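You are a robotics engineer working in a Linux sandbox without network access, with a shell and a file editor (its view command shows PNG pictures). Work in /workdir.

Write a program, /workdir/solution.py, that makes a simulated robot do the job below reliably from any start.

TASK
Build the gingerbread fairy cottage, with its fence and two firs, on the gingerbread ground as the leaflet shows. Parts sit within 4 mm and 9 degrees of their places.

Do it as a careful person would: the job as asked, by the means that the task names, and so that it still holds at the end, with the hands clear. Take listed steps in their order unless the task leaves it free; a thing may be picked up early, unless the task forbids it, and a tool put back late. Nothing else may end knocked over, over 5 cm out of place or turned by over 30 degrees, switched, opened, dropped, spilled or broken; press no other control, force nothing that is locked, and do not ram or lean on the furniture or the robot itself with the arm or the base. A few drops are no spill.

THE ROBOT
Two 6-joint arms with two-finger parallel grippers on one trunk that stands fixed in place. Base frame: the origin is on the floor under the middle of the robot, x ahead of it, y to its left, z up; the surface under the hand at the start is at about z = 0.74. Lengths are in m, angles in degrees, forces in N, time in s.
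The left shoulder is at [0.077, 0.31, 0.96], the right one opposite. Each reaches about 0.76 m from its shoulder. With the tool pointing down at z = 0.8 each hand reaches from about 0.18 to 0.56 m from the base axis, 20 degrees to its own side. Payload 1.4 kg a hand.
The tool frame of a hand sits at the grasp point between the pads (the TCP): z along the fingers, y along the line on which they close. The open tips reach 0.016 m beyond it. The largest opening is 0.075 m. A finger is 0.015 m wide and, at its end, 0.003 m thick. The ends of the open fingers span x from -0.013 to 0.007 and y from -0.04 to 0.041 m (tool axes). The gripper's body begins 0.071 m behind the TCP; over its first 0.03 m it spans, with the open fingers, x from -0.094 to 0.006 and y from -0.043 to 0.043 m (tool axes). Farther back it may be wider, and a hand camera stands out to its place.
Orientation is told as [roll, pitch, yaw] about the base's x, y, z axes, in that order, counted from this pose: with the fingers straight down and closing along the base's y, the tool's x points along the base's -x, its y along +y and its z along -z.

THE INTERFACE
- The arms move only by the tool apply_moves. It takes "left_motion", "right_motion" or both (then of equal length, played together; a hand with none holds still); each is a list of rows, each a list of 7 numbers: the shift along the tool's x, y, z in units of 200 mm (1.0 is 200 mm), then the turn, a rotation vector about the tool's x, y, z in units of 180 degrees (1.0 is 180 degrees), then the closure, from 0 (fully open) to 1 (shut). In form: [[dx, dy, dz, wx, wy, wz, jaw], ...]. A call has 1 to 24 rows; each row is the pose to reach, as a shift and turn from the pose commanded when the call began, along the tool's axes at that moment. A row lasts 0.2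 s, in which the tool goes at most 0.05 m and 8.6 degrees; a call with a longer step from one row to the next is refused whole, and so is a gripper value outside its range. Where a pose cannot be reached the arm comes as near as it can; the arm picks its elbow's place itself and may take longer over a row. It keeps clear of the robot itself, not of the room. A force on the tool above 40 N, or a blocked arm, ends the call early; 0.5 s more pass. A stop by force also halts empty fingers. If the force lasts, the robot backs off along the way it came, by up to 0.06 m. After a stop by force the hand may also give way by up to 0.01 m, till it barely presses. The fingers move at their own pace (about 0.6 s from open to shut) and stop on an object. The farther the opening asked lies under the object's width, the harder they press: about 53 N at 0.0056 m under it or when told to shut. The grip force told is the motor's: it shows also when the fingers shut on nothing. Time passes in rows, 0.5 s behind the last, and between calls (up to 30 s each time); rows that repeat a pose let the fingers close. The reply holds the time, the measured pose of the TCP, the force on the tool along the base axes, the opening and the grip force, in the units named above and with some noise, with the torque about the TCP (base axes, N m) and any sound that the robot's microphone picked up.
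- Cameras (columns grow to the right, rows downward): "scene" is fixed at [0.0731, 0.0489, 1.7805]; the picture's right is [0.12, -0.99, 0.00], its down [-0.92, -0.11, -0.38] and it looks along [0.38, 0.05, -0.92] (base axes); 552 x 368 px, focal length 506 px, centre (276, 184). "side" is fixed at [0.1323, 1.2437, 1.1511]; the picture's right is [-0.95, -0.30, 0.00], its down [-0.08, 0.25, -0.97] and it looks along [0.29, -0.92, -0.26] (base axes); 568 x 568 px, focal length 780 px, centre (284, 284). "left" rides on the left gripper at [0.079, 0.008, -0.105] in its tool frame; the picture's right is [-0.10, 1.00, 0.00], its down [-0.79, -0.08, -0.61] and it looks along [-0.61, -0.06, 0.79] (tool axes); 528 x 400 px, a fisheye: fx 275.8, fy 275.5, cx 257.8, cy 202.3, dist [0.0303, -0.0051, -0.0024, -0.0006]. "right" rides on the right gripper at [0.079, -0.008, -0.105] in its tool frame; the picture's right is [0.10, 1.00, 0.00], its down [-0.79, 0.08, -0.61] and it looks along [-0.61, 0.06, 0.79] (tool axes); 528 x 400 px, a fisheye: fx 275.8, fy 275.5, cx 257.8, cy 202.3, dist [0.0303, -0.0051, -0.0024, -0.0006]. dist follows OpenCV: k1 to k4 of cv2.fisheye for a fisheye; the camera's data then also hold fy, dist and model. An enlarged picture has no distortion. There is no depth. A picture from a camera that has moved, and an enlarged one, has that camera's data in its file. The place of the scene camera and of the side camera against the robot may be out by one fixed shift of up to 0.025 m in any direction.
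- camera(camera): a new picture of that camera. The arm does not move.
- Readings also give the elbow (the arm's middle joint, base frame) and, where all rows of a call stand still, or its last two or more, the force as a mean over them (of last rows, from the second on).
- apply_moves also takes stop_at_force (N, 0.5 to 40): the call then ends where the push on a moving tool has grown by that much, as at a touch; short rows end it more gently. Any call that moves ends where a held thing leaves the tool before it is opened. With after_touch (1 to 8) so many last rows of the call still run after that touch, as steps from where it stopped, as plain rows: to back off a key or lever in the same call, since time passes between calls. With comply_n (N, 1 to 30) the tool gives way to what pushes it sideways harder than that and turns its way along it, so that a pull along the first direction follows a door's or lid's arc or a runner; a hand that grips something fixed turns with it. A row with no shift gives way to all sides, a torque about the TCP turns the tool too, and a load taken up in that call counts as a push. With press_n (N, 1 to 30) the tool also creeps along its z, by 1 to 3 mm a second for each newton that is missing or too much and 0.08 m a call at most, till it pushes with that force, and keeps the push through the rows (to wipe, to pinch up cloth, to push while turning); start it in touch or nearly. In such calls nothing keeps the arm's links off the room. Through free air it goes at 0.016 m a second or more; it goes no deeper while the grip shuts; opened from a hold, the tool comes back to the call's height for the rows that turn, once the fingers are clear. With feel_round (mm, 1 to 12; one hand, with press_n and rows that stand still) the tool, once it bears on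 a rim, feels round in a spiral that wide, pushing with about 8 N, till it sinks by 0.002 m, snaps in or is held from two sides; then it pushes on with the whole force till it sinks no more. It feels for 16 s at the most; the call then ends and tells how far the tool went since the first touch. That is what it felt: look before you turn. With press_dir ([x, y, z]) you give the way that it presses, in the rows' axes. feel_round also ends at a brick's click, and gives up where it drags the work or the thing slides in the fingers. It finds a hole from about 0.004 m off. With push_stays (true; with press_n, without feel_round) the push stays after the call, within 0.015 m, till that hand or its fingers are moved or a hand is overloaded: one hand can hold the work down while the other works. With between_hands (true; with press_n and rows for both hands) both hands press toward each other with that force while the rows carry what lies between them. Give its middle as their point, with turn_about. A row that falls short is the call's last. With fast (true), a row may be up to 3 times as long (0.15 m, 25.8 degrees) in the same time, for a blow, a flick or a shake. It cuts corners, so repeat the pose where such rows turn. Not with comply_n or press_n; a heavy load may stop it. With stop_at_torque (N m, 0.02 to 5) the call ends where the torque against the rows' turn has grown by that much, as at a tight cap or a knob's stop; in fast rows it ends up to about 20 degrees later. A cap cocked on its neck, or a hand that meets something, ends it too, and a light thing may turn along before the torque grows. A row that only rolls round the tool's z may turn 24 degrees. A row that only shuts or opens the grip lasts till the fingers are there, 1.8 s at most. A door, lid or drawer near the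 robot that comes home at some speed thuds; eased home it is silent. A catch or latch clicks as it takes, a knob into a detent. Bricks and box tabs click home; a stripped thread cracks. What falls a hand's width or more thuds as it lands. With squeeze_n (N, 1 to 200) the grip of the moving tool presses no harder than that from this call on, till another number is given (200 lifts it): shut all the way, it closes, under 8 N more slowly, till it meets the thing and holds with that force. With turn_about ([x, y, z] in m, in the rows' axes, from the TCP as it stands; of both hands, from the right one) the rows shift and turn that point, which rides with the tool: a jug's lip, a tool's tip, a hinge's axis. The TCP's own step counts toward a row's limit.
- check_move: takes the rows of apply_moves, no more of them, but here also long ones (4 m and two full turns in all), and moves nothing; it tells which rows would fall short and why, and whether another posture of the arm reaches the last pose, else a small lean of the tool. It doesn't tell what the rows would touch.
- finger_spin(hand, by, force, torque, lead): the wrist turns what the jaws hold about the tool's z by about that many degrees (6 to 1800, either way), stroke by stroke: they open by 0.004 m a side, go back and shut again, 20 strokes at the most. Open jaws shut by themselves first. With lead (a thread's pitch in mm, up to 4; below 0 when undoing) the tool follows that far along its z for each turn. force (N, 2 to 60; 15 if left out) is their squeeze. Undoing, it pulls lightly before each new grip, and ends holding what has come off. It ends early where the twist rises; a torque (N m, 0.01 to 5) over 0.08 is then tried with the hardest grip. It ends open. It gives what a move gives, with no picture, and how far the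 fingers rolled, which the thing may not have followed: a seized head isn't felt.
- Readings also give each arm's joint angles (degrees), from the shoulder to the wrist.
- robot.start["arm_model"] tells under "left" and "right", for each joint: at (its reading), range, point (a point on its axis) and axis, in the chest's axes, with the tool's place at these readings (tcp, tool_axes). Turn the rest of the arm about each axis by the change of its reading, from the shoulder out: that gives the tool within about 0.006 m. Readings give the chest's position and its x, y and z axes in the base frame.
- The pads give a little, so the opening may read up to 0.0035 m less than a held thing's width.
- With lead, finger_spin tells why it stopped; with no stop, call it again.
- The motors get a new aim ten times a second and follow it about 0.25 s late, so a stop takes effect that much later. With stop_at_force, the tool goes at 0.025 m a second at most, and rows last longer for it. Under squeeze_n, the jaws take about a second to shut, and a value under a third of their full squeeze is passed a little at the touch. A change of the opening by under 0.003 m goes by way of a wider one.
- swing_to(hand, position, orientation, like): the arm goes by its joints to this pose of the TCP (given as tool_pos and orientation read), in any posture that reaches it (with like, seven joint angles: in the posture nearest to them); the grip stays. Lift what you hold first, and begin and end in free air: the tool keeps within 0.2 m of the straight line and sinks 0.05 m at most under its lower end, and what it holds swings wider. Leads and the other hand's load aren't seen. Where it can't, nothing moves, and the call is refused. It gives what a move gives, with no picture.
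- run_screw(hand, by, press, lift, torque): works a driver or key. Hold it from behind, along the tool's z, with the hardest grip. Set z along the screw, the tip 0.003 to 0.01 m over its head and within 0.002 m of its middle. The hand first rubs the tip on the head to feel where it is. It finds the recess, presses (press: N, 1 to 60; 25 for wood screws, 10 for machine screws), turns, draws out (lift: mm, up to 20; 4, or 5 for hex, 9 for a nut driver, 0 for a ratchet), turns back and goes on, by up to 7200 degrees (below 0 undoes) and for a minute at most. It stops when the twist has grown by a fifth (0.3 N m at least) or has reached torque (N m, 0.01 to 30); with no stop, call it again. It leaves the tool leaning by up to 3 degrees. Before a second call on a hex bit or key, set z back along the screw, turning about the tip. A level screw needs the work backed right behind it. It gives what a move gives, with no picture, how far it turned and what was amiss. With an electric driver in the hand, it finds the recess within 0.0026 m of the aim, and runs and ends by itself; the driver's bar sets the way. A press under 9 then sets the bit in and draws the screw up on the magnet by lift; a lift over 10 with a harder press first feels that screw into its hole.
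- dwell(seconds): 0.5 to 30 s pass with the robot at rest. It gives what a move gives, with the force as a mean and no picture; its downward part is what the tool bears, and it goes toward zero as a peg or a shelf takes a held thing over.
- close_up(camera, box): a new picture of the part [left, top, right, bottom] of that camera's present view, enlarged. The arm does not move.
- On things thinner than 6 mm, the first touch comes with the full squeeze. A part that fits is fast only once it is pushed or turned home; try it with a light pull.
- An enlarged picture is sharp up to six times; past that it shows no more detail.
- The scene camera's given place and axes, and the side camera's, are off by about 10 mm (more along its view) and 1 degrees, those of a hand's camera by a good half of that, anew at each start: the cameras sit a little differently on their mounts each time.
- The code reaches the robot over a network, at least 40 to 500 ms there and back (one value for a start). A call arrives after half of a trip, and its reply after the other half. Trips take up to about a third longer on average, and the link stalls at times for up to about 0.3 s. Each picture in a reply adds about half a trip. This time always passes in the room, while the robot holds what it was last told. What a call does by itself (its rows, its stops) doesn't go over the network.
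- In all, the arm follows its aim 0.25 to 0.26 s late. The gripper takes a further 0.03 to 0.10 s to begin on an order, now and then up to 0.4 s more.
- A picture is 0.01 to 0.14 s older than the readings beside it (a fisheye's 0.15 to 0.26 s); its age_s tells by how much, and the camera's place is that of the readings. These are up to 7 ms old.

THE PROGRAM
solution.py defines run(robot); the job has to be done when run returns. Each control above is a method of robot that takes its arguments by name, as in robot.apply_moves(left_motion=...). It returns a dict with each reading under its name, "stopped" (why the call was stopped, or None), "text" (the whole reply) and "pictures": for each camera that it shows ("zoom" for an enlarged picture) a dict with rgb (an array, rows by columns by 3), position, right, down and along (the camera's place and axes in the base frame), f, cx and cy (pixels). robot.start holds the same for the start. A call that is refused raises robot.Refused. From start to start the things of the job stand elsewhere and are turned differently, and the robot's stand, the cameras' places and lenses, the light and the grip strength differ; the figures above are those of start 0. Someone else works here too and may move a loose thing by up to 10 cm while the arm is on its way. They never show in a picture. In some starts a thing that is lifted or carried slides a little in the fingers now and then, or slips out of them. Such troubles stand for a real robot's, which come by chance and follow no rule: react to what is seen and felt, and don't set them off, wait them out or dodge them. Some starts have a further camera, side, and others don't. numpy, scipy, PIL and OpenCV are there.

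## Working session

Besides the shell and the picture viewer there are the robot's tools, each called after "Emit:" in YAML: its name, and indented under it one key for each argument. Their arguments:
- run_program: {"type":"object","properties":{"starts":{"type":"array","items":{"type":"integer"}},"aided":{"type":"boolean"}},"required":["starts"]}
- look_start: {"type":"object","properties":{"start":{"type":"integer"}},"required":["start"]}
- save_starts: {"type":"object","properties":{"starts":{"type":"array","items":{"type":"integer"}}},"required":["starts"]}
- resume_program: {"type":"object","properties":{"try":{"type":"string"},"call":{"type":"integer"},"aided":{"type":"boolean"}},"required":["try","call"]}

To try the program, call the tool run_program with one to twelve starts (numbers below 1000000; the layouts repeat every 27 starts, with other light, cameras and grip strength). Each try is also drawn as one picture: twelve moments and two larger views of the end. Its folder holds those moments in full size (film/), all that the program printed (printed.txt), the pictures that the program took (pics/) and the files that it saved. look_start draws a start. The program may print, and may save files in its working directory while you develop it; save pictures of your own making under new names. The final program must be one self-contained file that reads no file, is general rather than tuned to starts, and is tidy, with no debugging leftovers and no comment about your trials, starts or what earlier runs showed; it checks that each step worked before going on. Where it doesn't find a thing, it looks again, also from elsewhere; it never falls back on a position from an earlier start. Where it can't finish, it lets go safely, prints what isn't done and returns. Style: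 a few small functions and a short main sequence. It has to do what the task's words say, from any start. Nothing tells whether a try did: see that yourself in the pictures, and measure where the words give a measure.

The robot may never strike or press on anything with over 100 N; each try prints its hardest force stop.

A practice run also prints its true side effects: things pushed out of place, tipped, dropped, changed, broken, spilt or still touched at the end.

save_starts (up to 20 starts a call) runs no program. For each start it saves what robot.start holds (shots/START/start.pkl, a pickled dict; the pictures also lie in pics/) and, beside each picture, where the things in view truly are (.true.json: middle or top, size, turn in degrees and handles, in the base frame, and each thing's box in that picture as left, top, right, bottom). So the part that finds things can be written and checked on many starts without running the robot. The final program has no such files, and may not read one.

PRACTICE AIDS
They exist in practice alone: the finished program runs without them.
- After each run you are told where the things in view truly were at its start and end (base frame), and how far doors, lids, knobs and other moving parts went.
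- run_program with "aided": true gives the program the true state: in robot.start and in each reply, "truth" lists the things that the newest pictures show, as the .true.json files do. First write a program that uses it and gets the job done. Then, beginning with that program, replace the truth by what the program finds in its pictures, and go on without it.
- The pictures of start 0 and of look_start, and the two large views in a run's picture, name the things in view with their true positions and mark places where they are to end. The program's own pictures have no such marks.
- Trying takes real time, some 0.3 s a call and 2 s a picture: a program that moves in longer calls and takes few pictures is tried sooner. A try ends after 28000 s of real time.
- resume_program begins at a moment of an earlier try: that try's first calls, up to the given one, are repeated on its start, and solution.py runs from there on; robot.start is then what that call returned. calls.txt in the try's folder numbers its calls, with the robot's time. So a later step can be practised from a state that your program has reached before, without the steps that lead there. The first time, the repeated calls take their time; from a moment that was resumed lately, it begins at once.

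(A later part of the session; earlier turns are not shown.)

```bash
cd /workdir && wc src/*.py && ls dev runs 2>/dev/null | head -100
```

```text
   92   398  2811 src/10_geometry.py
  144   949  6872 src/20_shapes.py
   44   566  3770 src/25_parts.py
  232  1780 13349 src/30_vision.py
  228  1408 11130 src/40_arm.py
  187  1163  9119 src/50_room.py
  108   728  5784 src/60_look.py
  197  1296  9940 src/65_find.py
  205  1645 11189 src/70_grips.py
  484  3072 23966 src/80_work.py
 1921 13005 97930 total
dev:
__pycache__
arm0.py
at.py
cal.pkl
cal1.py
cal2.pkl
cal2.py
cal3.py
cheat.py
dv.py
e1.py
ed.py
exp1.py
exp2.py
exp24.py
exp25.py
exp26.py
exp3.py
exp4.py
exp5.py
exp6.py
exp7.py
exp8.py
faces.py
fake.py
gfit.py
kin.py
log.py
m1.txt
m2.txt
main_ctx10.py
mock.py
places.pkl
reach.py
rec.py
resume.py
shp.pkl
shp.py
smoke.py
st.py
t1.pkl
t1.py
t10.py
t11.py
t12.py
t13.py
t14.py
t15.py
t16.py
t17.py
t18.py
t19.py
t2.py
t20.py
t21.py
t22.py
t23.py
t24.py
t25.py
t26.py
t27.py
t28.py
t3.py
t30.py
t31.py
t32.py
t33.py
t34.py
t35.py
t36.py
t37.py
t38.py
t39.py
t4.py
t40.py
t41.py
t42.py
t43.py
t44.py
t45.py
t46.py
t47.py
t5.py
t50.py
t51.py
t52.py
t53.py
t54.py
t55.py
t56.py
t57.py
t58.py
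t59.py
t6.py
t60.py
t61.py
t62.py
t63.py
t64.py
```

```bash
cd /workdir && cat src/70_grips.py
```

```text
# ---------------------------------------------------------------- choosing grips

HOVER = 13  # how far a part waits over the first thing that it will meet
ROUND_ABOUT = {0: 4, -13: 4, 13: 4, -25: 1.5, 25: 1.5}  # leans round the roll, and how far past its axis the fingers then reach


class Grip:
    """A pose of the tool on a shape, with the width held there and how awkward it is.

    Before it grips and after it lets go, the hand has the given opening and stands back:
    along its fingers, or up the plate where it holds that by the neck.
    """

    def __init__(self, shape, T, width, cost=0.0, gap=12):
        self.T, self.width, self.cost = T, width, cost
        self.by_neck = bool(shape.necks) and abs(T[0, 1]) > 0.9 and T[1, 2] < -0.57
        self.by_horn = self.by_neck and abs(T[0, 3]) > 50  # one finger is then in the gable's slot, with little play
        self.opening = min(round(width) + (6 if self.by_horn else gap), WIDEST)
        x, y, z = put(inv(T), shape.cloud).T
        self.out = T[1, :3] if self.by_neck else -Z
        between = (np.abs(x) < 12) & (np.abs(y) < self.opening / 2 + 5)
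        self.back = 30 + 8 * self.by_horn if self.by_neck else 26 - z[between].min(initial=-6)
        self.away = T @ pose(self.out * self.back)


def twins(shape, place):
    """A place, and the same with the part turned about."""
    both = [place, place @ spin(Z if shape is ROOF else Y, 180)]
    return [T @ spin(Z, angle) for T in both for angle in ROUND_ABOUT] if shape is ROLL else both


def crowds(shape):
    """For each way in which a shape is built in: the obstacles that stand close by then, in the shape's frame."""
    items = [item for step in LEAFLET for item in step]
    for k, (other, place, _) in enumerate(items):
        for twin in twins(shape, place) if other is shape and shape in (WALL, DOOR, POINT) else ():
            points = put(inv(twin), np.concatenate([put(T, built.cloud) for built, T, _ in items[:k]]))
            yield lifted(points[(shape.distance(points) < 45) & (points[:, 1] > 25)], 0)


def face_grips(shape):
    """Fingers on both faces of a plate: for each direction the best few, and the best that fit among its neighbours.

    They cost more than grips on the edges, for they dent the plate.
    """
    body, found, neighbours = shape.prisms[0], [], list(crowds(shape))[:2]
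    x, y = (grid(np.arange(-72, 73, 3), np.arange(-66, 67, 3)) + shape.middle[:2]).T
    for angle in -120, -105, -90, -75, -60, *range(-48, 49, 8), 60, 75, 90, 105, 120:
        poses = pose(np.c_[x, y, 0 * x]) @ spin(Z, angle) @ spin(X, 90) @ shift(z=-8)
        cover = (body.rim(put(poses, grid((-6, -3, 0, 3, 6), (0,), (1, 5, 9, 13)))) < -0.5).mean(1)
        poses, cover = poses[cover > 0.6], cover[cover > 0.6]
        behind_tips = np.arange(0, 120, 2)
        depth = ((body.rim(put(poses, grid((0,), (0,), 16 - behind_tips))) < 0) * behind_tips).max(1)
        aside = np.abs(put(inv(poses), shape.middle[None])[:, 0, 0])
        cost = (angle / 50) ** 2 + aside / 25 + 4 * (1 - cover) + np.abs(depth - 22) / 12
        order = np.argsort(cost)
        order = order[depth[order] < 45]
        for flipped in poses, poses @ spin(Z, 180):
            free = order[keeps_off(hand(7), flipped[order], lifted(thin(shape.cloud, 120), 0)) > -0.1]
            chosen = []
            for k in free:
                if len(chosen) < 3 and all(norm((poses[k] - poses[j])[:3, 3]) > 15 for j in chosen):
                    chosen.append(k)
            for crowd in neighbours if len(free) and abs(angle) < 70 else ():
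                space = keeps_off(hand(19), flipped[free], crowd)
                chosen += [free[np.argmin(cost[free] + 10 / np.maximum(space, 0.1))]] * int(space.max() > 3)
            found += [Grip(shape, flipped[k], 7, cost[k] + 4) for k in set(chosen)]
    return found


def crosswise_grips(shape, centre, width, depth, leans, cost):
    """Fingers that close along y of the centre, come down its z and reach depth beyond it with their lower corner."""
    poses = {lean: spin(Y, lean) @ DOWN @ shift(z=depth - 16 - 5 * abs(np.tan(np.radians(lean)))) for lean in leans}
    return [Grip(shape, centre @ spin(Z, flip) @ T, width, cost + (lean / 35) ** 2) for lean, T in poses.items() for flip in (0, 180)]


def neck_grips(shape, x, y, width):
    """Fingers that come from the top on two edges of a plate, with their lower corner in the middle of the edge."""
    centre = shift(x, y) @ spin(X, -90)
    poses = {lean: spin(Y, lean) @ DOWN @ shift(np.clip(lean / 5, -6, 6), 0, -16) for lean in range(-45, 46, 9)}
    return [Grip(shape, centre @ spin(Z, flip) @ T, width, (lean / 35) ** 2) for lean, T in poses.items() for flip in (90, -90)]


@functools.cache
def grips(shape):
    """All ways to hold a shape."""
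    if shape is ROLL:
        return [grip for along in (-40, -20, 0, 20, 40) for angle, depth in ROUND_ABOUT.items() for grip in crosswise_grips(
            shape, shift(z=along) @ spin(Z, angle) @ spin(X, -90) @ spin(Z, 90), 13, depth, range(-45, 46, 15),
            abs(along) / 25 + (angle / 12) ** 2)]
    if shape is ROOF:
        return [grip for heading in range(0, 180, 15) for grip in crosswise_grips(
            shape, shift(z=11) @ spin(Z, heading), 18, 5.5, (-41, -33, -24, -12, 0, 12, 24, 33, 41), abs(np.sin(np.radians(heading))))]
    found = face_grips(shape)
    for x, y, heading, width in shape.spans:
        for face in 0, 180:
            found += crosswise_grips(shape, shift(x, y) @ spin(X, face) @ spin(Z, heading + 90), width, 2.5, range(-30, 31, 15), 2)
    return found + [grip for neck in shape.necks for grip in neck_grips(shape, *neck)]


class Hold:
    """An arm with a grip, and what follows: a place to put the part in, or the hold that takes it over."""

    def __init__(self, arm, grip, cost, then=None):
        self.arm, self.grip, self.cost, self.then = arm, grip, cost, then


def strain(q):
    """How awkward joint angles are; a posture that will not do counts a hundred."""
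    slack = np.minimum(ease(q), 80 - np.abs(q[..., 4] - 90))
    return np.where(slack > 3, 8 / np.maximum(slack, 3), 100)


def holds(room, part, T, move, ways):
    """The holds that can take or leave a part at the pose T, and move it from there by that shift."""
    obstacles, points, found = room.things(but=[part]), put(T, part.shape.cloud), []
    lowest = points[:, 2].min() + (15 if np.ptp(points[:, 2]) > 45 and part.shape is not ROOF else 0)
    for opening in sorted({grip.opening for grip in ways}):
        alike = [grip for grip in ways if grip.opening == opening]
        tool, away = T @ [grip.T for grip in alike], T @ [grip.away for grip in alike]
        too_low = put(tool, hand(opening).tips)[..., 2].min(1) < lowest - 2
        for arm in room.arms:
            q = arm.solve(np.stack([tool, away, pose(move / 2) @ tool, pose(move) @ tool], 1))
            effort = strain(q).max(1) + 100 * too_low
            chosen = np.nonzero(effort < 100)[0]
            if len(chosen):
                spaces = room.clearance(arm, q[chosen].reshape(-1, 6), obstacles, hand(opening)).reshape(-1, 4).min(1)
                found += [Hold(arm, alike[k], effort[k] + 10 / space, T) for k, space in zip(chosen, spaces) if space > 2]
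    return found


def cheapest(found, part):
    """The best of the holds, with a little chance so that one which fails is not tried for ever."""
    if not found:
        raise Trouble(f"no hand can get at the {part.shape.name}")
    return min(found, key=lambda hold: hold.cost + hold.grip.cost + 0.7 * RANDOM.random())


def takeover(grip, goal, least=5):
    """What it costs to hand a part over from a grip to the goal's.

    None where the hands would come too near, or squeeze it the same way, which crushes it.
    """
    between = inv(grip.T) @ goal.grip.T
    space = abs(between[1, 1]) < 0.6 and hand(grip.opening).distance(put(between, hand(goal.grip.opening).cloud)).min()
    return 4.5 + between[2, 2] + 12 / space if space > least else None


def headroom(room, part):
    """How far a part has to be raised to come free."""
    heights = np.arange(5, 100, 5)
    space = keeps_off(part.shape, pose(np.outer(heights, Z)) @ part.T, room.things(but=[part]))
    if part.built and space.min() < -2.5:
        raise Trouble(f"another part rests on the {part.shape.name}")
    return max(35, heights[space < 3].max(initial=0) + 10)


def pickups(room, part):
    return holds(room, part, part.T, headroom(room, part) * Z, grips(part.shape))


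def landings(room, part, ways):
    """The holds that can put a part in its place."""
    return [hold for twin in twins(part.shape, part.place) for hold in holds(room, part, room.ground.T @ twin, (part.entry + HOVER) * Z, ways)]


def plan(room, part, whim=0):
    """The first of the holds that bring a part to its place, or None. whim adds chance, and weighs against the present grip."""
    holder, plans = room.holder(part), []
    own = [holder.grip] if holder else []
    starts = {(hold.arm, hold.grip): hold.cost for hold in ([Hold(holder, own[0], 0)] if holder else pickups(room, part))}
    ways = grips(part.shape) + own
    goals = landings(room, part, ways)
    for goal in goals:
        goal.cost += 4 * whim * (goal.grip in own)
    for swaps in range(3):
        for goal in goals:
            goal.cost += goal.grip.cost + whim * RANDOM.random()
        plans += [(goal.cost + starts[goal.arm, goal.grip], goal) for goal in goals if (goal.arm, goal.grip) in starts]
        if swaps == 2 or not starts or part.shape in (ROOF, ROLL) or any(cost < 14 + 12 * swaps for cost, _ in plans):
            return min(plans, key=lambda item: item[0], default=(0, None))[1]
        best = {(goal.arm, goal.grip): goal for goal in sorted(goals, key=lambda goal: -goal.cost) if goal.grip not in own}
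        takers, goals = sorted(best.values(), key=lambda goal: goal.cost), []
        for arm in room.arms:
            others = [goal for goal in takers if goal.arm is not arm]
            for grip in ways:
                choice = others[:10] + thin(others[10:], 60 if (arm, grip) in starts else 12)
                options = [(cost + goal.cost, k) for k, goal in enumerate(choice) if (cost := takeover(grip, goal))]
                if options:
                    goals.append(Hold(arm, grip, min(options)[0], choice[min(options)[1]]))


def perch(room, part):
    """A free place of a fir, where one arm can stand a small part and the other can take it on to its own place, or None."""
    host, taken = {DOOR: FORK, FORK: FORK, POINT: POINT}.get(part.shape), [other.place for other in room.parts if other.built or other is part]
    ways, standing, before = [], copy.copy(part), part.place
    for place in (place for step in LEAFLET for shape, place, _ in step if shape is host):
        if not any(place is other for other in taken):
            standing.T, part.place = room.ground.T @ place, place
            legs = plan(room, part), plan(room, standing)
            ways += [(legs[0].cost + legs[1].cost, place)] if all(legs) else []
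    part.place = before
    return min((way for way in ways if way[0] < 24), key=lambda way: way[0], default=(0, None))[1]
```

```bash
cd /workdir && cat src/80_work.py
```

```text
# ---------------------------------------------------------------- handling the parts

def let_go(room, arm, grip):
    """Opens the fingers a little for the part to settle between them, then as far as there is room, and draws them back."""
    arm.load = None
    arm.play([arm.q])
    away = arm.T @ pose(grip.out * (grip.back + 3))
    obstacles = np.r_[room.things(), room.limbs(room.other(arm))]
    roomy = [wide for wide in (15, 19, 28, 38, 50) if keeps_off(hand(wide), np.array([arm.T, away]), obstacles).min() > wide / 8]
    arm.jaws(max(arm.opening, min(grip.width + 4.5, WIDEST)), rows=4)
    if not grip.by_horn:
        arm.jaws(max([grip.opening] + roomy))
    arm.slide(away, pace=0.25, rest=1)


def approach(room, arm, grip, part, views, within=np.eye(4)):
    """Brings the open hand to a part, looks once more and puts the fingers round it. Gives the tool's pose on the part."""
    expected = part.T @ within @ grip.T
    arm.opening = grip.opening
    room.travel(arm, arm.solve(part.T @ within @ grip.away), rest=1)
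    if not measure(room, [part], views + [snap(room, arm, part.centre, part.shape.radius + 15)]):
        raise Trouble(f"the {part.shape.name} is no longer where it was")
    goal, trim = part.T @ within @ grip.T, np.zeros(6)
    if norm(gap(expected, goal) * (1, 1, 1, 1.5, 1.5, 1.5)) > 18:
        raise Trouble(f"the {part.shape.name} has moved")
    arm.slide(goal @ pose(grip.out * grip.back))
    try:
        near = goal @ pose(grip.out * 27 * grip.by_horn)
        arm.slide(near @ pose(grip.out * 12), pace=0.25)
        for _ in range(3):
            passed, miss = arm.stroke(near @ pose(grip.out * 10), near, 1.5, trim)
            if passed > -1.5 and norm(np.cross(gap(near, arm.T)[:3], grip.out)) < 2:
                break
            trim += 0.8 * miss
        if grip.by_horn and passed > -3.5:
            passed, _ = arm.stroke(near, goal, 1, trim)
        if passed < -3.5 - grip.by_neck:
            raise Trouble(f"something is in the way of the fingers at the {part.shape.name}")
    except Trouble:
        arm.slide(goal @ pose(grip.out * grip.back), pace=0.25)
        raise
    return grip.T @ nudge(gap(goal, arm.T) * (1, 0, 1, 0, 1, 0))


def grasp(room, hold, part, views):
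    arm, grip = hold.arm, hold.grip
    held = approach(room, arm, grip, part, views)
    part.squash = np.maximum(part.squash, np.eye(3)[np.abs(held[:3, 1]).argmax()] * max(1.8 / grip.width, 0.04))
    if not arm.clasp(grip.width, give=0.8 if part.shape is ROLL else 3):
        let_go(room, arm, grip)
        raise Trouble(f"the fingers missed the {part.shape.name}")
    arm.load, arm.grasp, part.built = part, held, False


def pick(room, hold, part, views):
    arm, rise = hold.arm, headroom(room, part)
    room.park(room.other(arm))
    grasp(room, hold, part, views)
    arm.slide(shift(z=rise) @ arm.tool(arm.aim), pace=0.25)


def meeting(room, giver, hold):
    """A posture of the giver in which the other arm can take the part over, and its weight does not twist the grip."""
    part, taker = giver.load, hold.arm
    turns = pose(turn=Rotation.random(30000, RANDOM.integers(1000)).as_rotvec(degrees=True))
    turns[::3] = spin(Z, RANDOM.uniform(0, 360, 10000)) @ UPRIGHT
    middles = RANDOM.uniform((260, -120, 860), (500, 160, 1020), (30000, 3))
    poses = pose(middles) @ turns @ pose(-part.shape.middle)
    q = np.array([[arm.solve(poses @ grip.T), arm.solve(poses @ grip.away)] for arm, grip in ((giver, giver.grip), (taker, hold.grip))])
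    tool = poses @ giver.grasp
    lever = np.cross(middles - tool[:, :3, 3], tool[:, :3, 1])[:, 2]
    cost = strain(q).max(1).sum(0) + rows_between(giver.q, q[0, 0]) / 20 + rows_between(taker.q, q[1, 0]) / 40 + abs(lever) / 20
    obstacles = room.things(but=[part])
    for k in np.argsort(cost)[:40]:
        between = norm(giver.balls(q[0, 0, k])[:, None] - taker.balls(q[1, 0, k])).min()
        space = min(room.clearance(giver, q[0, :, k], obstacles).min(), room.clearance(taker, q[1, :, k], obstacles).min())
        if cost[k] < 100 and between > 120 and space > 25:
            return q[0, 0, k]
    raise Trouble("the hands find no place to meet")


def hand_over(room, giver, hold):
    part, taker = giver.load, hold.arm
    room.park(taker)
    room.travel(giver, meeting(room, giver, hold), rest=1)
    views = [snap(room, giver, part.centre, part.shape.radius + 15)]
    if not examine(room, taker, [part], views, least=2):
        raise Trouble(f"the {part.shape.name} cannot be made out in the hand")
    if not takeover(giver.grip, hold, least=1):
        raise Trouble(f"the {part.shape.name} has shifted in the hand")
    grasp(room, hold, part, views)
    let_go(room, giver, giver.grip)


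def resting_poses(room, shape, count):
    """Random poses of a part over the table, more or less flat, at no particular height."""
    lying = UPRIGHT @ spin(Z, RANDOM.uniform(0, 360, count)) if shape is ROLL else spin(X, RANDOM.choice((0, 180 * (shape is not ROOF)), count))
    tilts = RANDOM.normal(size=(count, 3)) * RANDOM.choice((0, 15, 45), (count, 1))
    spots = pose(lifted(RANDOM.uniform(*room.table, (count, 2)), 0), tilts)
    return spots @ spin(Z, RANDOM.uniform(0, 360, count)) @ lying @ pose(-shape.middle)


def set_down(room, arm, pull=0 * Z):
    """Lays what a hand holds on the table, clear of all things and of a pull on the ground, if possible handy for its place."""
    part = arm.load
    poses, outline = resting_poses(room, part.shape, 20000), thin(part.shape.cloud, 80)
    points = put(poses, outline)
    lawns = put(pose(np.outer((0, 0.5, 1), pull)) @ room.ground.T, GROUND.cloud).reshape(-1, 3)
    taken = np.r_[points_on(room.known(but=[part])), room.racks, lawns]
    space, to_board = (KDTree(np.r_[things[:, :2], [(0, 0)]]).query(points[..., :2])[0].min(1) for things in (taken, room.boards))
    poses[:, 2, 3] += TABLE + 3 + 8 * (to_board < 10) - points[..., 2].min(1)
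    q = arm.solve(np.stack([poses @ arm.grasp, poses @ arm.grip.away, shift(z=50) @ poses @ arm.grasp], 1))
    cost = strain(q).max(1) + np.ptp(points[..., 2], axis=1) / 4 + rows_between(arm.q, q[:, 0]) / 10 + 15 * (to_board < 30)
    cost += 2 * np.maximum(40 - space, 0) + 3 * np.maximum(box_distance(points[..., :2], *room.table).max(1), 0) + 100 * (space < 20)
    onward = thin(landings(room, part, grips(part.shape)), 16)
    flat = poses if part.shape is not ROLL else poses @ spin(Z, np.degrees(np.arctan2(-poses[:, 2, 0], poses[:, 2, 1])))
    awkward = [strain(hold.arm.solve(np.array([flat, shift(z=40) @ flat]) @ hold.grip.T)).max(0) for hold in onward]
    cost -= 6 * np.log1p(np.sum(np.reshape(awkward, (-1, len(cost))) < 1, 0))
    obstacles = room.things(but=[part])
    for k in np.argsort(cost)[:np.sum(cost < 80)]:
        if room.clearance(arm, q[k], obstacles, hand(arm.grip.opening)).min() > 3:
            room.travel(arm, q[k, 2])
            arm.slide(poses[k] @ arm.grasp, pace=0.25, rest=1)
            return let_go(room, arm, arm.grip)
    raise Trouble(f"no free spot for the {part.shape.name}")


# ---------------------------------------------------------------- bringing things within reach

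def tow(room, riders, ways, pull, views):
    """Pulls things over the table, with a finger that is put in or behind the first of them."""
    hold = cheapest(holds(room, riders[0], riders[0].T, pull, ways), riders[0])
    arm = hold.arm
    room.park(room.other(arm))
    approach(room, arm, hold.grip, riders[0], views)
    start, end = arm.T, pose(pull) @ arm.T
    try:
        for _ in range(4):
            arm.slide(pose((end - arm.T)[:3, 3] * (1, 1, 0)) @ arm.tool(arm.aim), pace=0.1, rest=2)
            if (end - arm.T)[:3, 3] @ unit(pull) < 8:
                break
    finally:
        for part in riders:
            room.found(part, pose((arm.T - start)[:3, 3] * (1, 1, 0)) @ part.T)
        arm.play([arm.q] * 2)
        arm.slide(arm.T @ shift(z=-hold.grip.back), pace=0.25)


def draw_rack_near(room, part):
    """Pulls the rack in which a part stands a little nearer, by the foremost plate in it."""
    racked = [other for other in room.known() if other.T[2, 1] > 0.95 and other.shape is not ROLL and not other.built]
    riders = sorted((other for other in racked if norm(other.centre - part.centre) < 180), key=lambda other: other.centre[0])
    if part not in riders or part.centre[0] < 500:
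        raise Trouble(f"no hand can bring the {part.shape.name} to its place")
    views, normal = locate(room, riders[0]), riders[0].T[:3, 2] * (1, 1, 0)
    tow(room, riders, [grip for grip in grips(riders[0].shape) if grip.width == 7], -60 * np.sign(normal[0]) * normal, views)
    presumed = riders[0].T
    locate(room, riders[0])
    for other in riders[1:]:
        other.T = pose((riders[0].T - presumed)[:3, 3] * (1, 1, 0)) @ other.T
    room.racks = np.r_[room.racks, points_on(riders)]


def hooks(way):
    """Grips on the ground with one finger in a slot and the other in the air, to pull it along the way (its own axes)."""
    found = []
    for x, y, *halves in RINGS:
        slot, half = shift(x, y) @ spin(Z, 90 * np.argmax(halves)), max(halves) - 17
        lengthwise = way @ slot[:3, 0]
        for spot in np.linspace(-half, half, 5) if abs(lengthwise) < 0.45 else [half * np.sign(lengthwise)]:
            pin = slot @ shift(spot)
            cost = abs(np.cross(pin[:3, 3], way)[2]) / 15 - pin[:3, 3] @ way / 40
            for flip, side, lean in grid((0, 180), (1, -1), (-15, 0, 15)):
                T = pin @ spin(Z, flip) @ spin(Y, lean) @ DOWN @ spin(X, 9 * side) @ shift(0, -side * 39, -9)
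                found.append(Grip(GROUND, T, WIDEST, cost + abs(lean) / 15 - 3 * T[:3, 2] @ way))
    return found


def berth(room, pull, points):
    """How far the points keep from the ground while it is shifted."""
    local = put(inv(pose(np.outer(np.linspace(0.1, 1, 10), pull)) @ room.ground.T), points)
    return box_distance(local[..., :2], (-160, -110), (160, 110)).min(initial=100)


def in_way(room, pull):
    loose = [part for part in room.parts if part.shape in (ROOF, ROLL) and part.on_table]
    return [part for part in loose if pull.any() and berth(room, pull, points_on([part])) < 10]


def rehearse(room, grounds):
    """How hard the job would be with the ground at each of the poses: the fewer holds will do for a part, the harder."""
    trial, costs, built = copy.copy(room), np.zeros(len(grounds)), np.zeros((0, 4))
    trial.leaflet = room.leaflet[:0]
    for k, part in enumerate(room.parts):
        if not part.built:
            trial.parts = room.parts[k:]
            starts = {(hold.arm, hold.grip) for hold in pickups(trial, part)}
            free = [(twin, [grip for grip in grips(part.shape) if keeps_off(hand(grip.opening), twin @ [grip.T, grip.away], built).min() > 2])
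                    for twin in twins(part.shape, part.place)]
            trial.parts = []
            for n, ground in enumerate(grounds):
                goals = [hold for twin, ways in free for hold in holds(trial, part, ground @ twin, (part.entry + HOVER) * Z, ways)]
                costs[n] += 30 * np.exp(-len(goals) / 4) + 6 * np.exp(-sum((goal.arm, goal.grip) in starts for goal in goals) / 2)
        built = np.r_[built, lifted(put(part.place, part.shape.cloud), 0)]
    return costs


def best_pull(room):
    """The shift of the ground that makes the job easiest, as far as table, racks and boards allow; none if it gains little."""
    x, y = room.ground.T[:2, 3]
    pulls = grid(np.arange(max(335, room.table[0][0] + 70), 470, 25) - x, np.arange(-160, 161, 20), (0,))
    least = [min(wanted, berth(room, 0 * Z, points) - 2) for wanted, points in ((22, room.racks), (6, room.boards))]
    pulls = [pull for pull in pulls if norm(pull) > 25 and -20 < y + pull[1] < 130 and
             berth(room, pull, room.racks) > least[0] and berth(room, pull - 20 * unit(pull), room.boards) > least[1]]
    pulls = np.array([0 * Z] + thin(pulls, 25))
    effort = [3 * pull.any() + norm(pull) / 100 + 1.5 * len(in_way(room, pull)) for pull in pulls]
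    return pulls[np.argmin(rehearse(room, pose(pulls) @ room.ground.T) + effort)]


def draw_ground(room, pull):
    """Shifts the ground, after laying aside what is in its way."""
    for part in in_way(room, pull):
        views = locate(room, part)
        pick(room, cheapest(pickups(room, part), part), part, views)
        set_down(room, room.holder(part), pull)
    views = locate_ground(room)
    tow(room, [room.ground], hooks(unit(pull) @ room.ground.T[:3, :3]), pull, views)
    locate_ground(room)


def bring_near(room):
    """Pulls the racks and the ground nearer, where the hands could not reach all over them."""
    for _ in range(4):
        try:
            for arm in room.arms:
                if arm.load:
                    set_down(room, arm)
            for part in room.parts:
                if part.shape not in (ROOF, ROLL) and not part.built and not pickups(room, part):
                    draw_rack_near(room, part)
            pull = best_pull(room)
            if not pull.any():
                return
            draw_ground(room, pull)
        except Trouble as trouble:
            print(f"{trouble}; trying again")


# ---------------------------------------------------------------- putting the parts in

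def twin_of(room, part, T):
    """Of a part's place and its twin, the one that is nearer to the pose T."""
    return min(twins(part.shape, part.place), key=lambda twin: norm(gap(room.ground.T @ twin, T)[3:]))


def offset(room, part, point):
    """How a point of the part lies off its place, and how the part is turned, in the place's axes."""
    off = gap(room.ground.T @ twin_of(room, part, part.T) @ pose(point), part.T @ pose(point))
    off[5] *= part.shape is not ROLL
    return off


def seated(room, part):
    """Whether a part sits well within the limits. A tab cannot be far out along its slot, nor a plate too deep in it."""
    off = offset(room, part, part.shape.middle)
    if part.shape not in (ROOF, ROLL):
        off[:2] *= 0.5 if part.place[2, 3] < 0 else 1, 1 if off[1] > 0 else 0.5
    elif part.shape is ROLL and room.holder(part):
        off[:2] *= 1, 0.3
    return norm(off[:3]) < 3 and norm(off[3:]) < 5


def leaning(room, part):
    """Whether a plate has its foot down in its slot, however it leans."""
    off = offset(room, part, (0, 6, 0))
    return part.shape not in (ROOF, ROLL) and norm(off[:3] * (0.5, 1, 0.7)) < 3.5 and norm(off[4:]) < 5 and abs(off[3]) < 30


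def start_in(arm, part, goal, aside, trim):
    """Dabs a plate lightly at the mouth of its slot, and tells if it went in.

    A tab goes with one corner first, well inside the slot, and is then drawn to the slot's end.
    """
    first, steps = shift(z=part.entry) @ goal @ shift(z=aside), None
    if part.place[2, 3] < 0:
        foot = part.shape.prisms[0].loops[0]
        half = foot[foot[:, 1] == 0, 0].max()
        tilt = min(np.degrees(2.2 / half), 3.5)
        ways = {end: first @ shift(end * (half - 1.5)) @ spin(Z, -end * tilt) @ shift(-end * half) for end in (1, -1)}
        slack = {end: ease(arm.solve(np.array([np.eye(4), shift(z=10)]) @ way @ arm.grasp)).min() for end, way in ways.items()}
        end = max(ways, key=lambda end: min(8, slack[end]) + end * arm.grasp[0, 3] / 20)
        first, steps = ways[end], pose(np.array([(3.5, -4, 0), (3.5, -4.5, 0), (3, -5.5, 0)]) * (end, 1, 1))
    arm.slide(shift(z=10) @ first @ arm.grasp)
    _, miss = arm.stroke(shift(z=9) @ first @ arm.grasp, first @ arm.grasp, 4, trim)
    trim += 0.6 * miss
    if steps is not None:
        arm.play(arm.solve(first @ steps @ arm.grasp) + trim)
    return (first - part.T)[2, 3] > 2.5


def push_home(arm, part, goal, trim):
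    """Lowers a plate in stages, with a little circling that grows where it sticks. Tells if it got down."""
    height, sway = part.entry - 5, 1.2
    while sway < 5:
        heights = np.linspace(height, max(height - 14, -4), 9)[1:]
        turn = np.arange(8) * np.pi / 2.5
        circling = np.c_[np.cos(turn), np.sin(turn), np.zeros(8)] * sway * np.linspace(1.5, 0, 8)[:, None].clip(0, 1)
        arm.play(arm.solve(goal @ pose(circling[:, [0, 2, 1]] + np.outer(heights, Y)) @ arm.grasp) + trim)
        over = (part.T - goal)[2, 3]
        if heights[-1] == -4 and over < 2:
            return True
        height, sway = (height, sway + 1.8) if over > heights[-1] + 5.9 else (heights[-1], sway)
    return False


def lay_on(arm, part, goal, trim):
    """Lowers a roof into its hooks, or the roll to just over the ridge, where the fingers would meet the roofs."""
    end = shift(z=3 * (part.shape is ROLL)) @ goal @ arm.grasp
    arm.slide(shift(z=part.entry) @ end)
    for _ in range(4):
        passed, miss = arm.stroke(shift(z=part.entry - 1) @ end, end, 2, trim)
        if norm((arm.T - end)[:2, 3]) < 1.5:
            break
        trim += 0.6 * miss
    return passed > -2.5


def watch(room, arm, part, wanted=lambda: True):
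    """Measures a part and the ground with both cameras."""
    views = [snap(room, each, *scene(room, part)) for each in (room.other(arm), arm)]
    return examine(room, room.other(arm), [part, room.ground], views, 2, wanted)


def insert(room, arm, part, place):
    """Puts the held part into a place, which is told in the ground's frame, while the other hand watches."""
    observer, trim = room.other(arm), np.zeros(6)
    room.park(observer)
    hover = shift(z=part.entry + HOVER) @ room.ground.T @ place @ arm.grasp
    room.travel(arm, arm.solve(hover))
    arm.bound = np.array([hover, room.ground.T @ place @ arm.grasp, room.ground.T @ place @ arm.grip.away])
    try:
        vantage(room, observer, [part, room.ground], *scene(room, part), [(arm.T @ arm.mount)[:3, 3]])
        for aside in 0, 0, 0.8, -0.8, 0, 1.5, -1.5:
            if not watch(room, arm, part):
                raise Trouble(f"the {part.shape.name} cannot be made out over its place")
            goal = room.ground.T @ place
            try:
                if part.shape in (ROOF, ROLL):
                    down = lay_on(arm, part, goal, trim)
                else:
                    down = start_in(arm, part, goal, aside, trim) and push_home(arm, part, goal, trim)
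                if down:
                    watch(room, arm, part, lambda: seated(room, part))
                if down and seated(room, part):
                    let_go(room, arm, arm.grip)
                    return watch(room, arm, part, lambda: seated(room, part))
            finally:
                if arm.load:
                    arm.slide(shift(z=(hover - arm.tool(arm.aim))[2, 3]) @ arm.tool(arm.aim), pace=0.25, rest=2)
    finally:
        arm.bound = arm.bound[:0]
    raise Trouble(f"the {part.shape.name} does not go in")


def straighten(room, part, views):
    """Sets a leaning plate upright, with fingers that close round it but do not grip it."""
    place = twin_of(room, part, part.T)
    ways = [Grip(part.shape, grip.T, width, grip.cost + 30 / width - grip.T[1, 3] / 15)
            for grip in grips(part.shape) if grip.width == 7 for width in (20, 38, 60)]
    hold = cheapest(holds(room, Part(part.shape), room.ground.T @ place, 0 * Z, ways), part)
    room.park(room.other(hold.arm))
    approach(room, hold.arm, hold.grip, room.ground, views, within=place)
    for opening in np.linspace(hold.grip.opening, 9.5, 4)[1:]:
        hold.arm.jaws(opening, rows=2)
    part.T = room.ground.T @ place
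    let_go(room, hold.arm, Grip(part.shape, hold.grip.T, 7))


def stop_over(room, part, spare):
    """Stands a part in a spare place for a while."""
    place, part.place = part.place, spare
    try:
        build(room, part, attempts=3)
    finally:
        part.place, part.built = place, False


def carry_in(room, part, views, whim):
    """Takes a part up, hands it over as need be and puts it in, or else makes that possible. Tells if it sits."""
    hold = plan(room, part, whim)
    spare = perch(room, part) if hold is None or hold.cost > 16 else None
    if spare is not None:
        return stop_over(room, part, spare)
    if hold is None:
        if part.shape in (ROOF, ROLL) and not room.holder(part) and landings(room, part, grips(part.shape)):
            pick(room, cheapest(pickups(room, part), part), part, views)
        return set_down(room, room.holder(part)) if room.holder(part) else bring_near(room)
    if not room.holder(part):
        pick(room, hold, part, views)
    while isinstance(hold.then, Hold):
        hand_over(room, hold.arm, hold.then)
        hold = hold.then
    return insert(room, hold.arm, part, twin_of(room, part, hold.then))


def build(room, part, attempts=10):
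    """Brings a part into its place from wherever it is, and tries again where a step does not work."""
    for attempt in range(attempts):
        try:
            if attempt:
                locate_ground(room)
            held = room.holder(part)
            views = [] if held else locate(room, part)
            if not held and not seated(room, part) and leaning(room, part):
                straighten(room, part, views)
            elif not held and seated(room, part) or carry_in(room, part, views, whim=min(attempt, 3)):
                part.built = True
                return
        except Trouble as trouble:
            print(f"{trouble}; trying again")
    raise Trouble(f"the {part.shape.name} could not be put in")


# ---------------------------------------------------------------- the job

def secure(room, parts):
    """Checks parts that are built in and mends them. One that cannot be mended but is still in stays as it is."""
    for part in parts:
        try:
            build(room, part, attempts=4)
        except Trouble:
            if not part.built:
                raise
            print(f"The {part.shape.name} may not sit well.")


def allot(room):
    """Gives each part its place. Of like parts the nearest goes first, to the place that is farthest from its arm."""
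    for shape in dict.fromkeys(part.shape for part in room.parts):
        like = [part for part in room.parts if part.shape is shape]
        shoulder = (60, 300 * room.free_arm(like[0].centre[1]).side)
        places = sorted((item[1:] for step in LEAFLET for item in step if item[0] is shape),
                        key=lambda item: -norm((room.ground.T @ item[0])[:2, 3] - shoulder))
        for part, T, (place, entry) in zip(like, sorted((part.T for part in like), key=lambda T: T[0, 3]), places):
            part.T, part.place, part.entry = T, place, entry


def touches(part, other):
    return part.shape.distance(put(inv(part.place) @ other.place, other.shape.cloud)).min() < 3


def uppermost(room):
    """The parts that are built in and can still be set right: not the walls, and none that another one but a wall rests on."""
    built = [part for part in room.parts if part.built and part.shape is not WALL]
    return [part for k, part in enumerate(built) if not any(touches(later, part) for later in built[k + 1:])]


def assemble(room):
    """Builds the parts in, in the leaflet's order. Those that a part will rest on are checked before it, and all at the end."""
    for part in room.parts:
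        if not part.built:
            secure(room, [other for other in uppermost(room) if touches(part, other)])
            build(room, part)
    secure(room, uppermost(room))


def run(robot):
    room = Room(robot)
    try:
        for arm in room.arms:
            arm.anchor()
            room.park(arm)
        learn_arms(room, glimpse(robot))
        survey(room)
        allot(room)
        bring_near(room)
        assemble(room)
    except Trouble as trouble:
        print(f"Stopped because {trouble}. Not built in:", ", ".join(part.shape.name for part in room.parts if not part.built))
    for arm in room.arms:
        with contextlib.suppress(Trouble):
            if arm.load:
                set_down(room, arm)
            room.park(arm)
```

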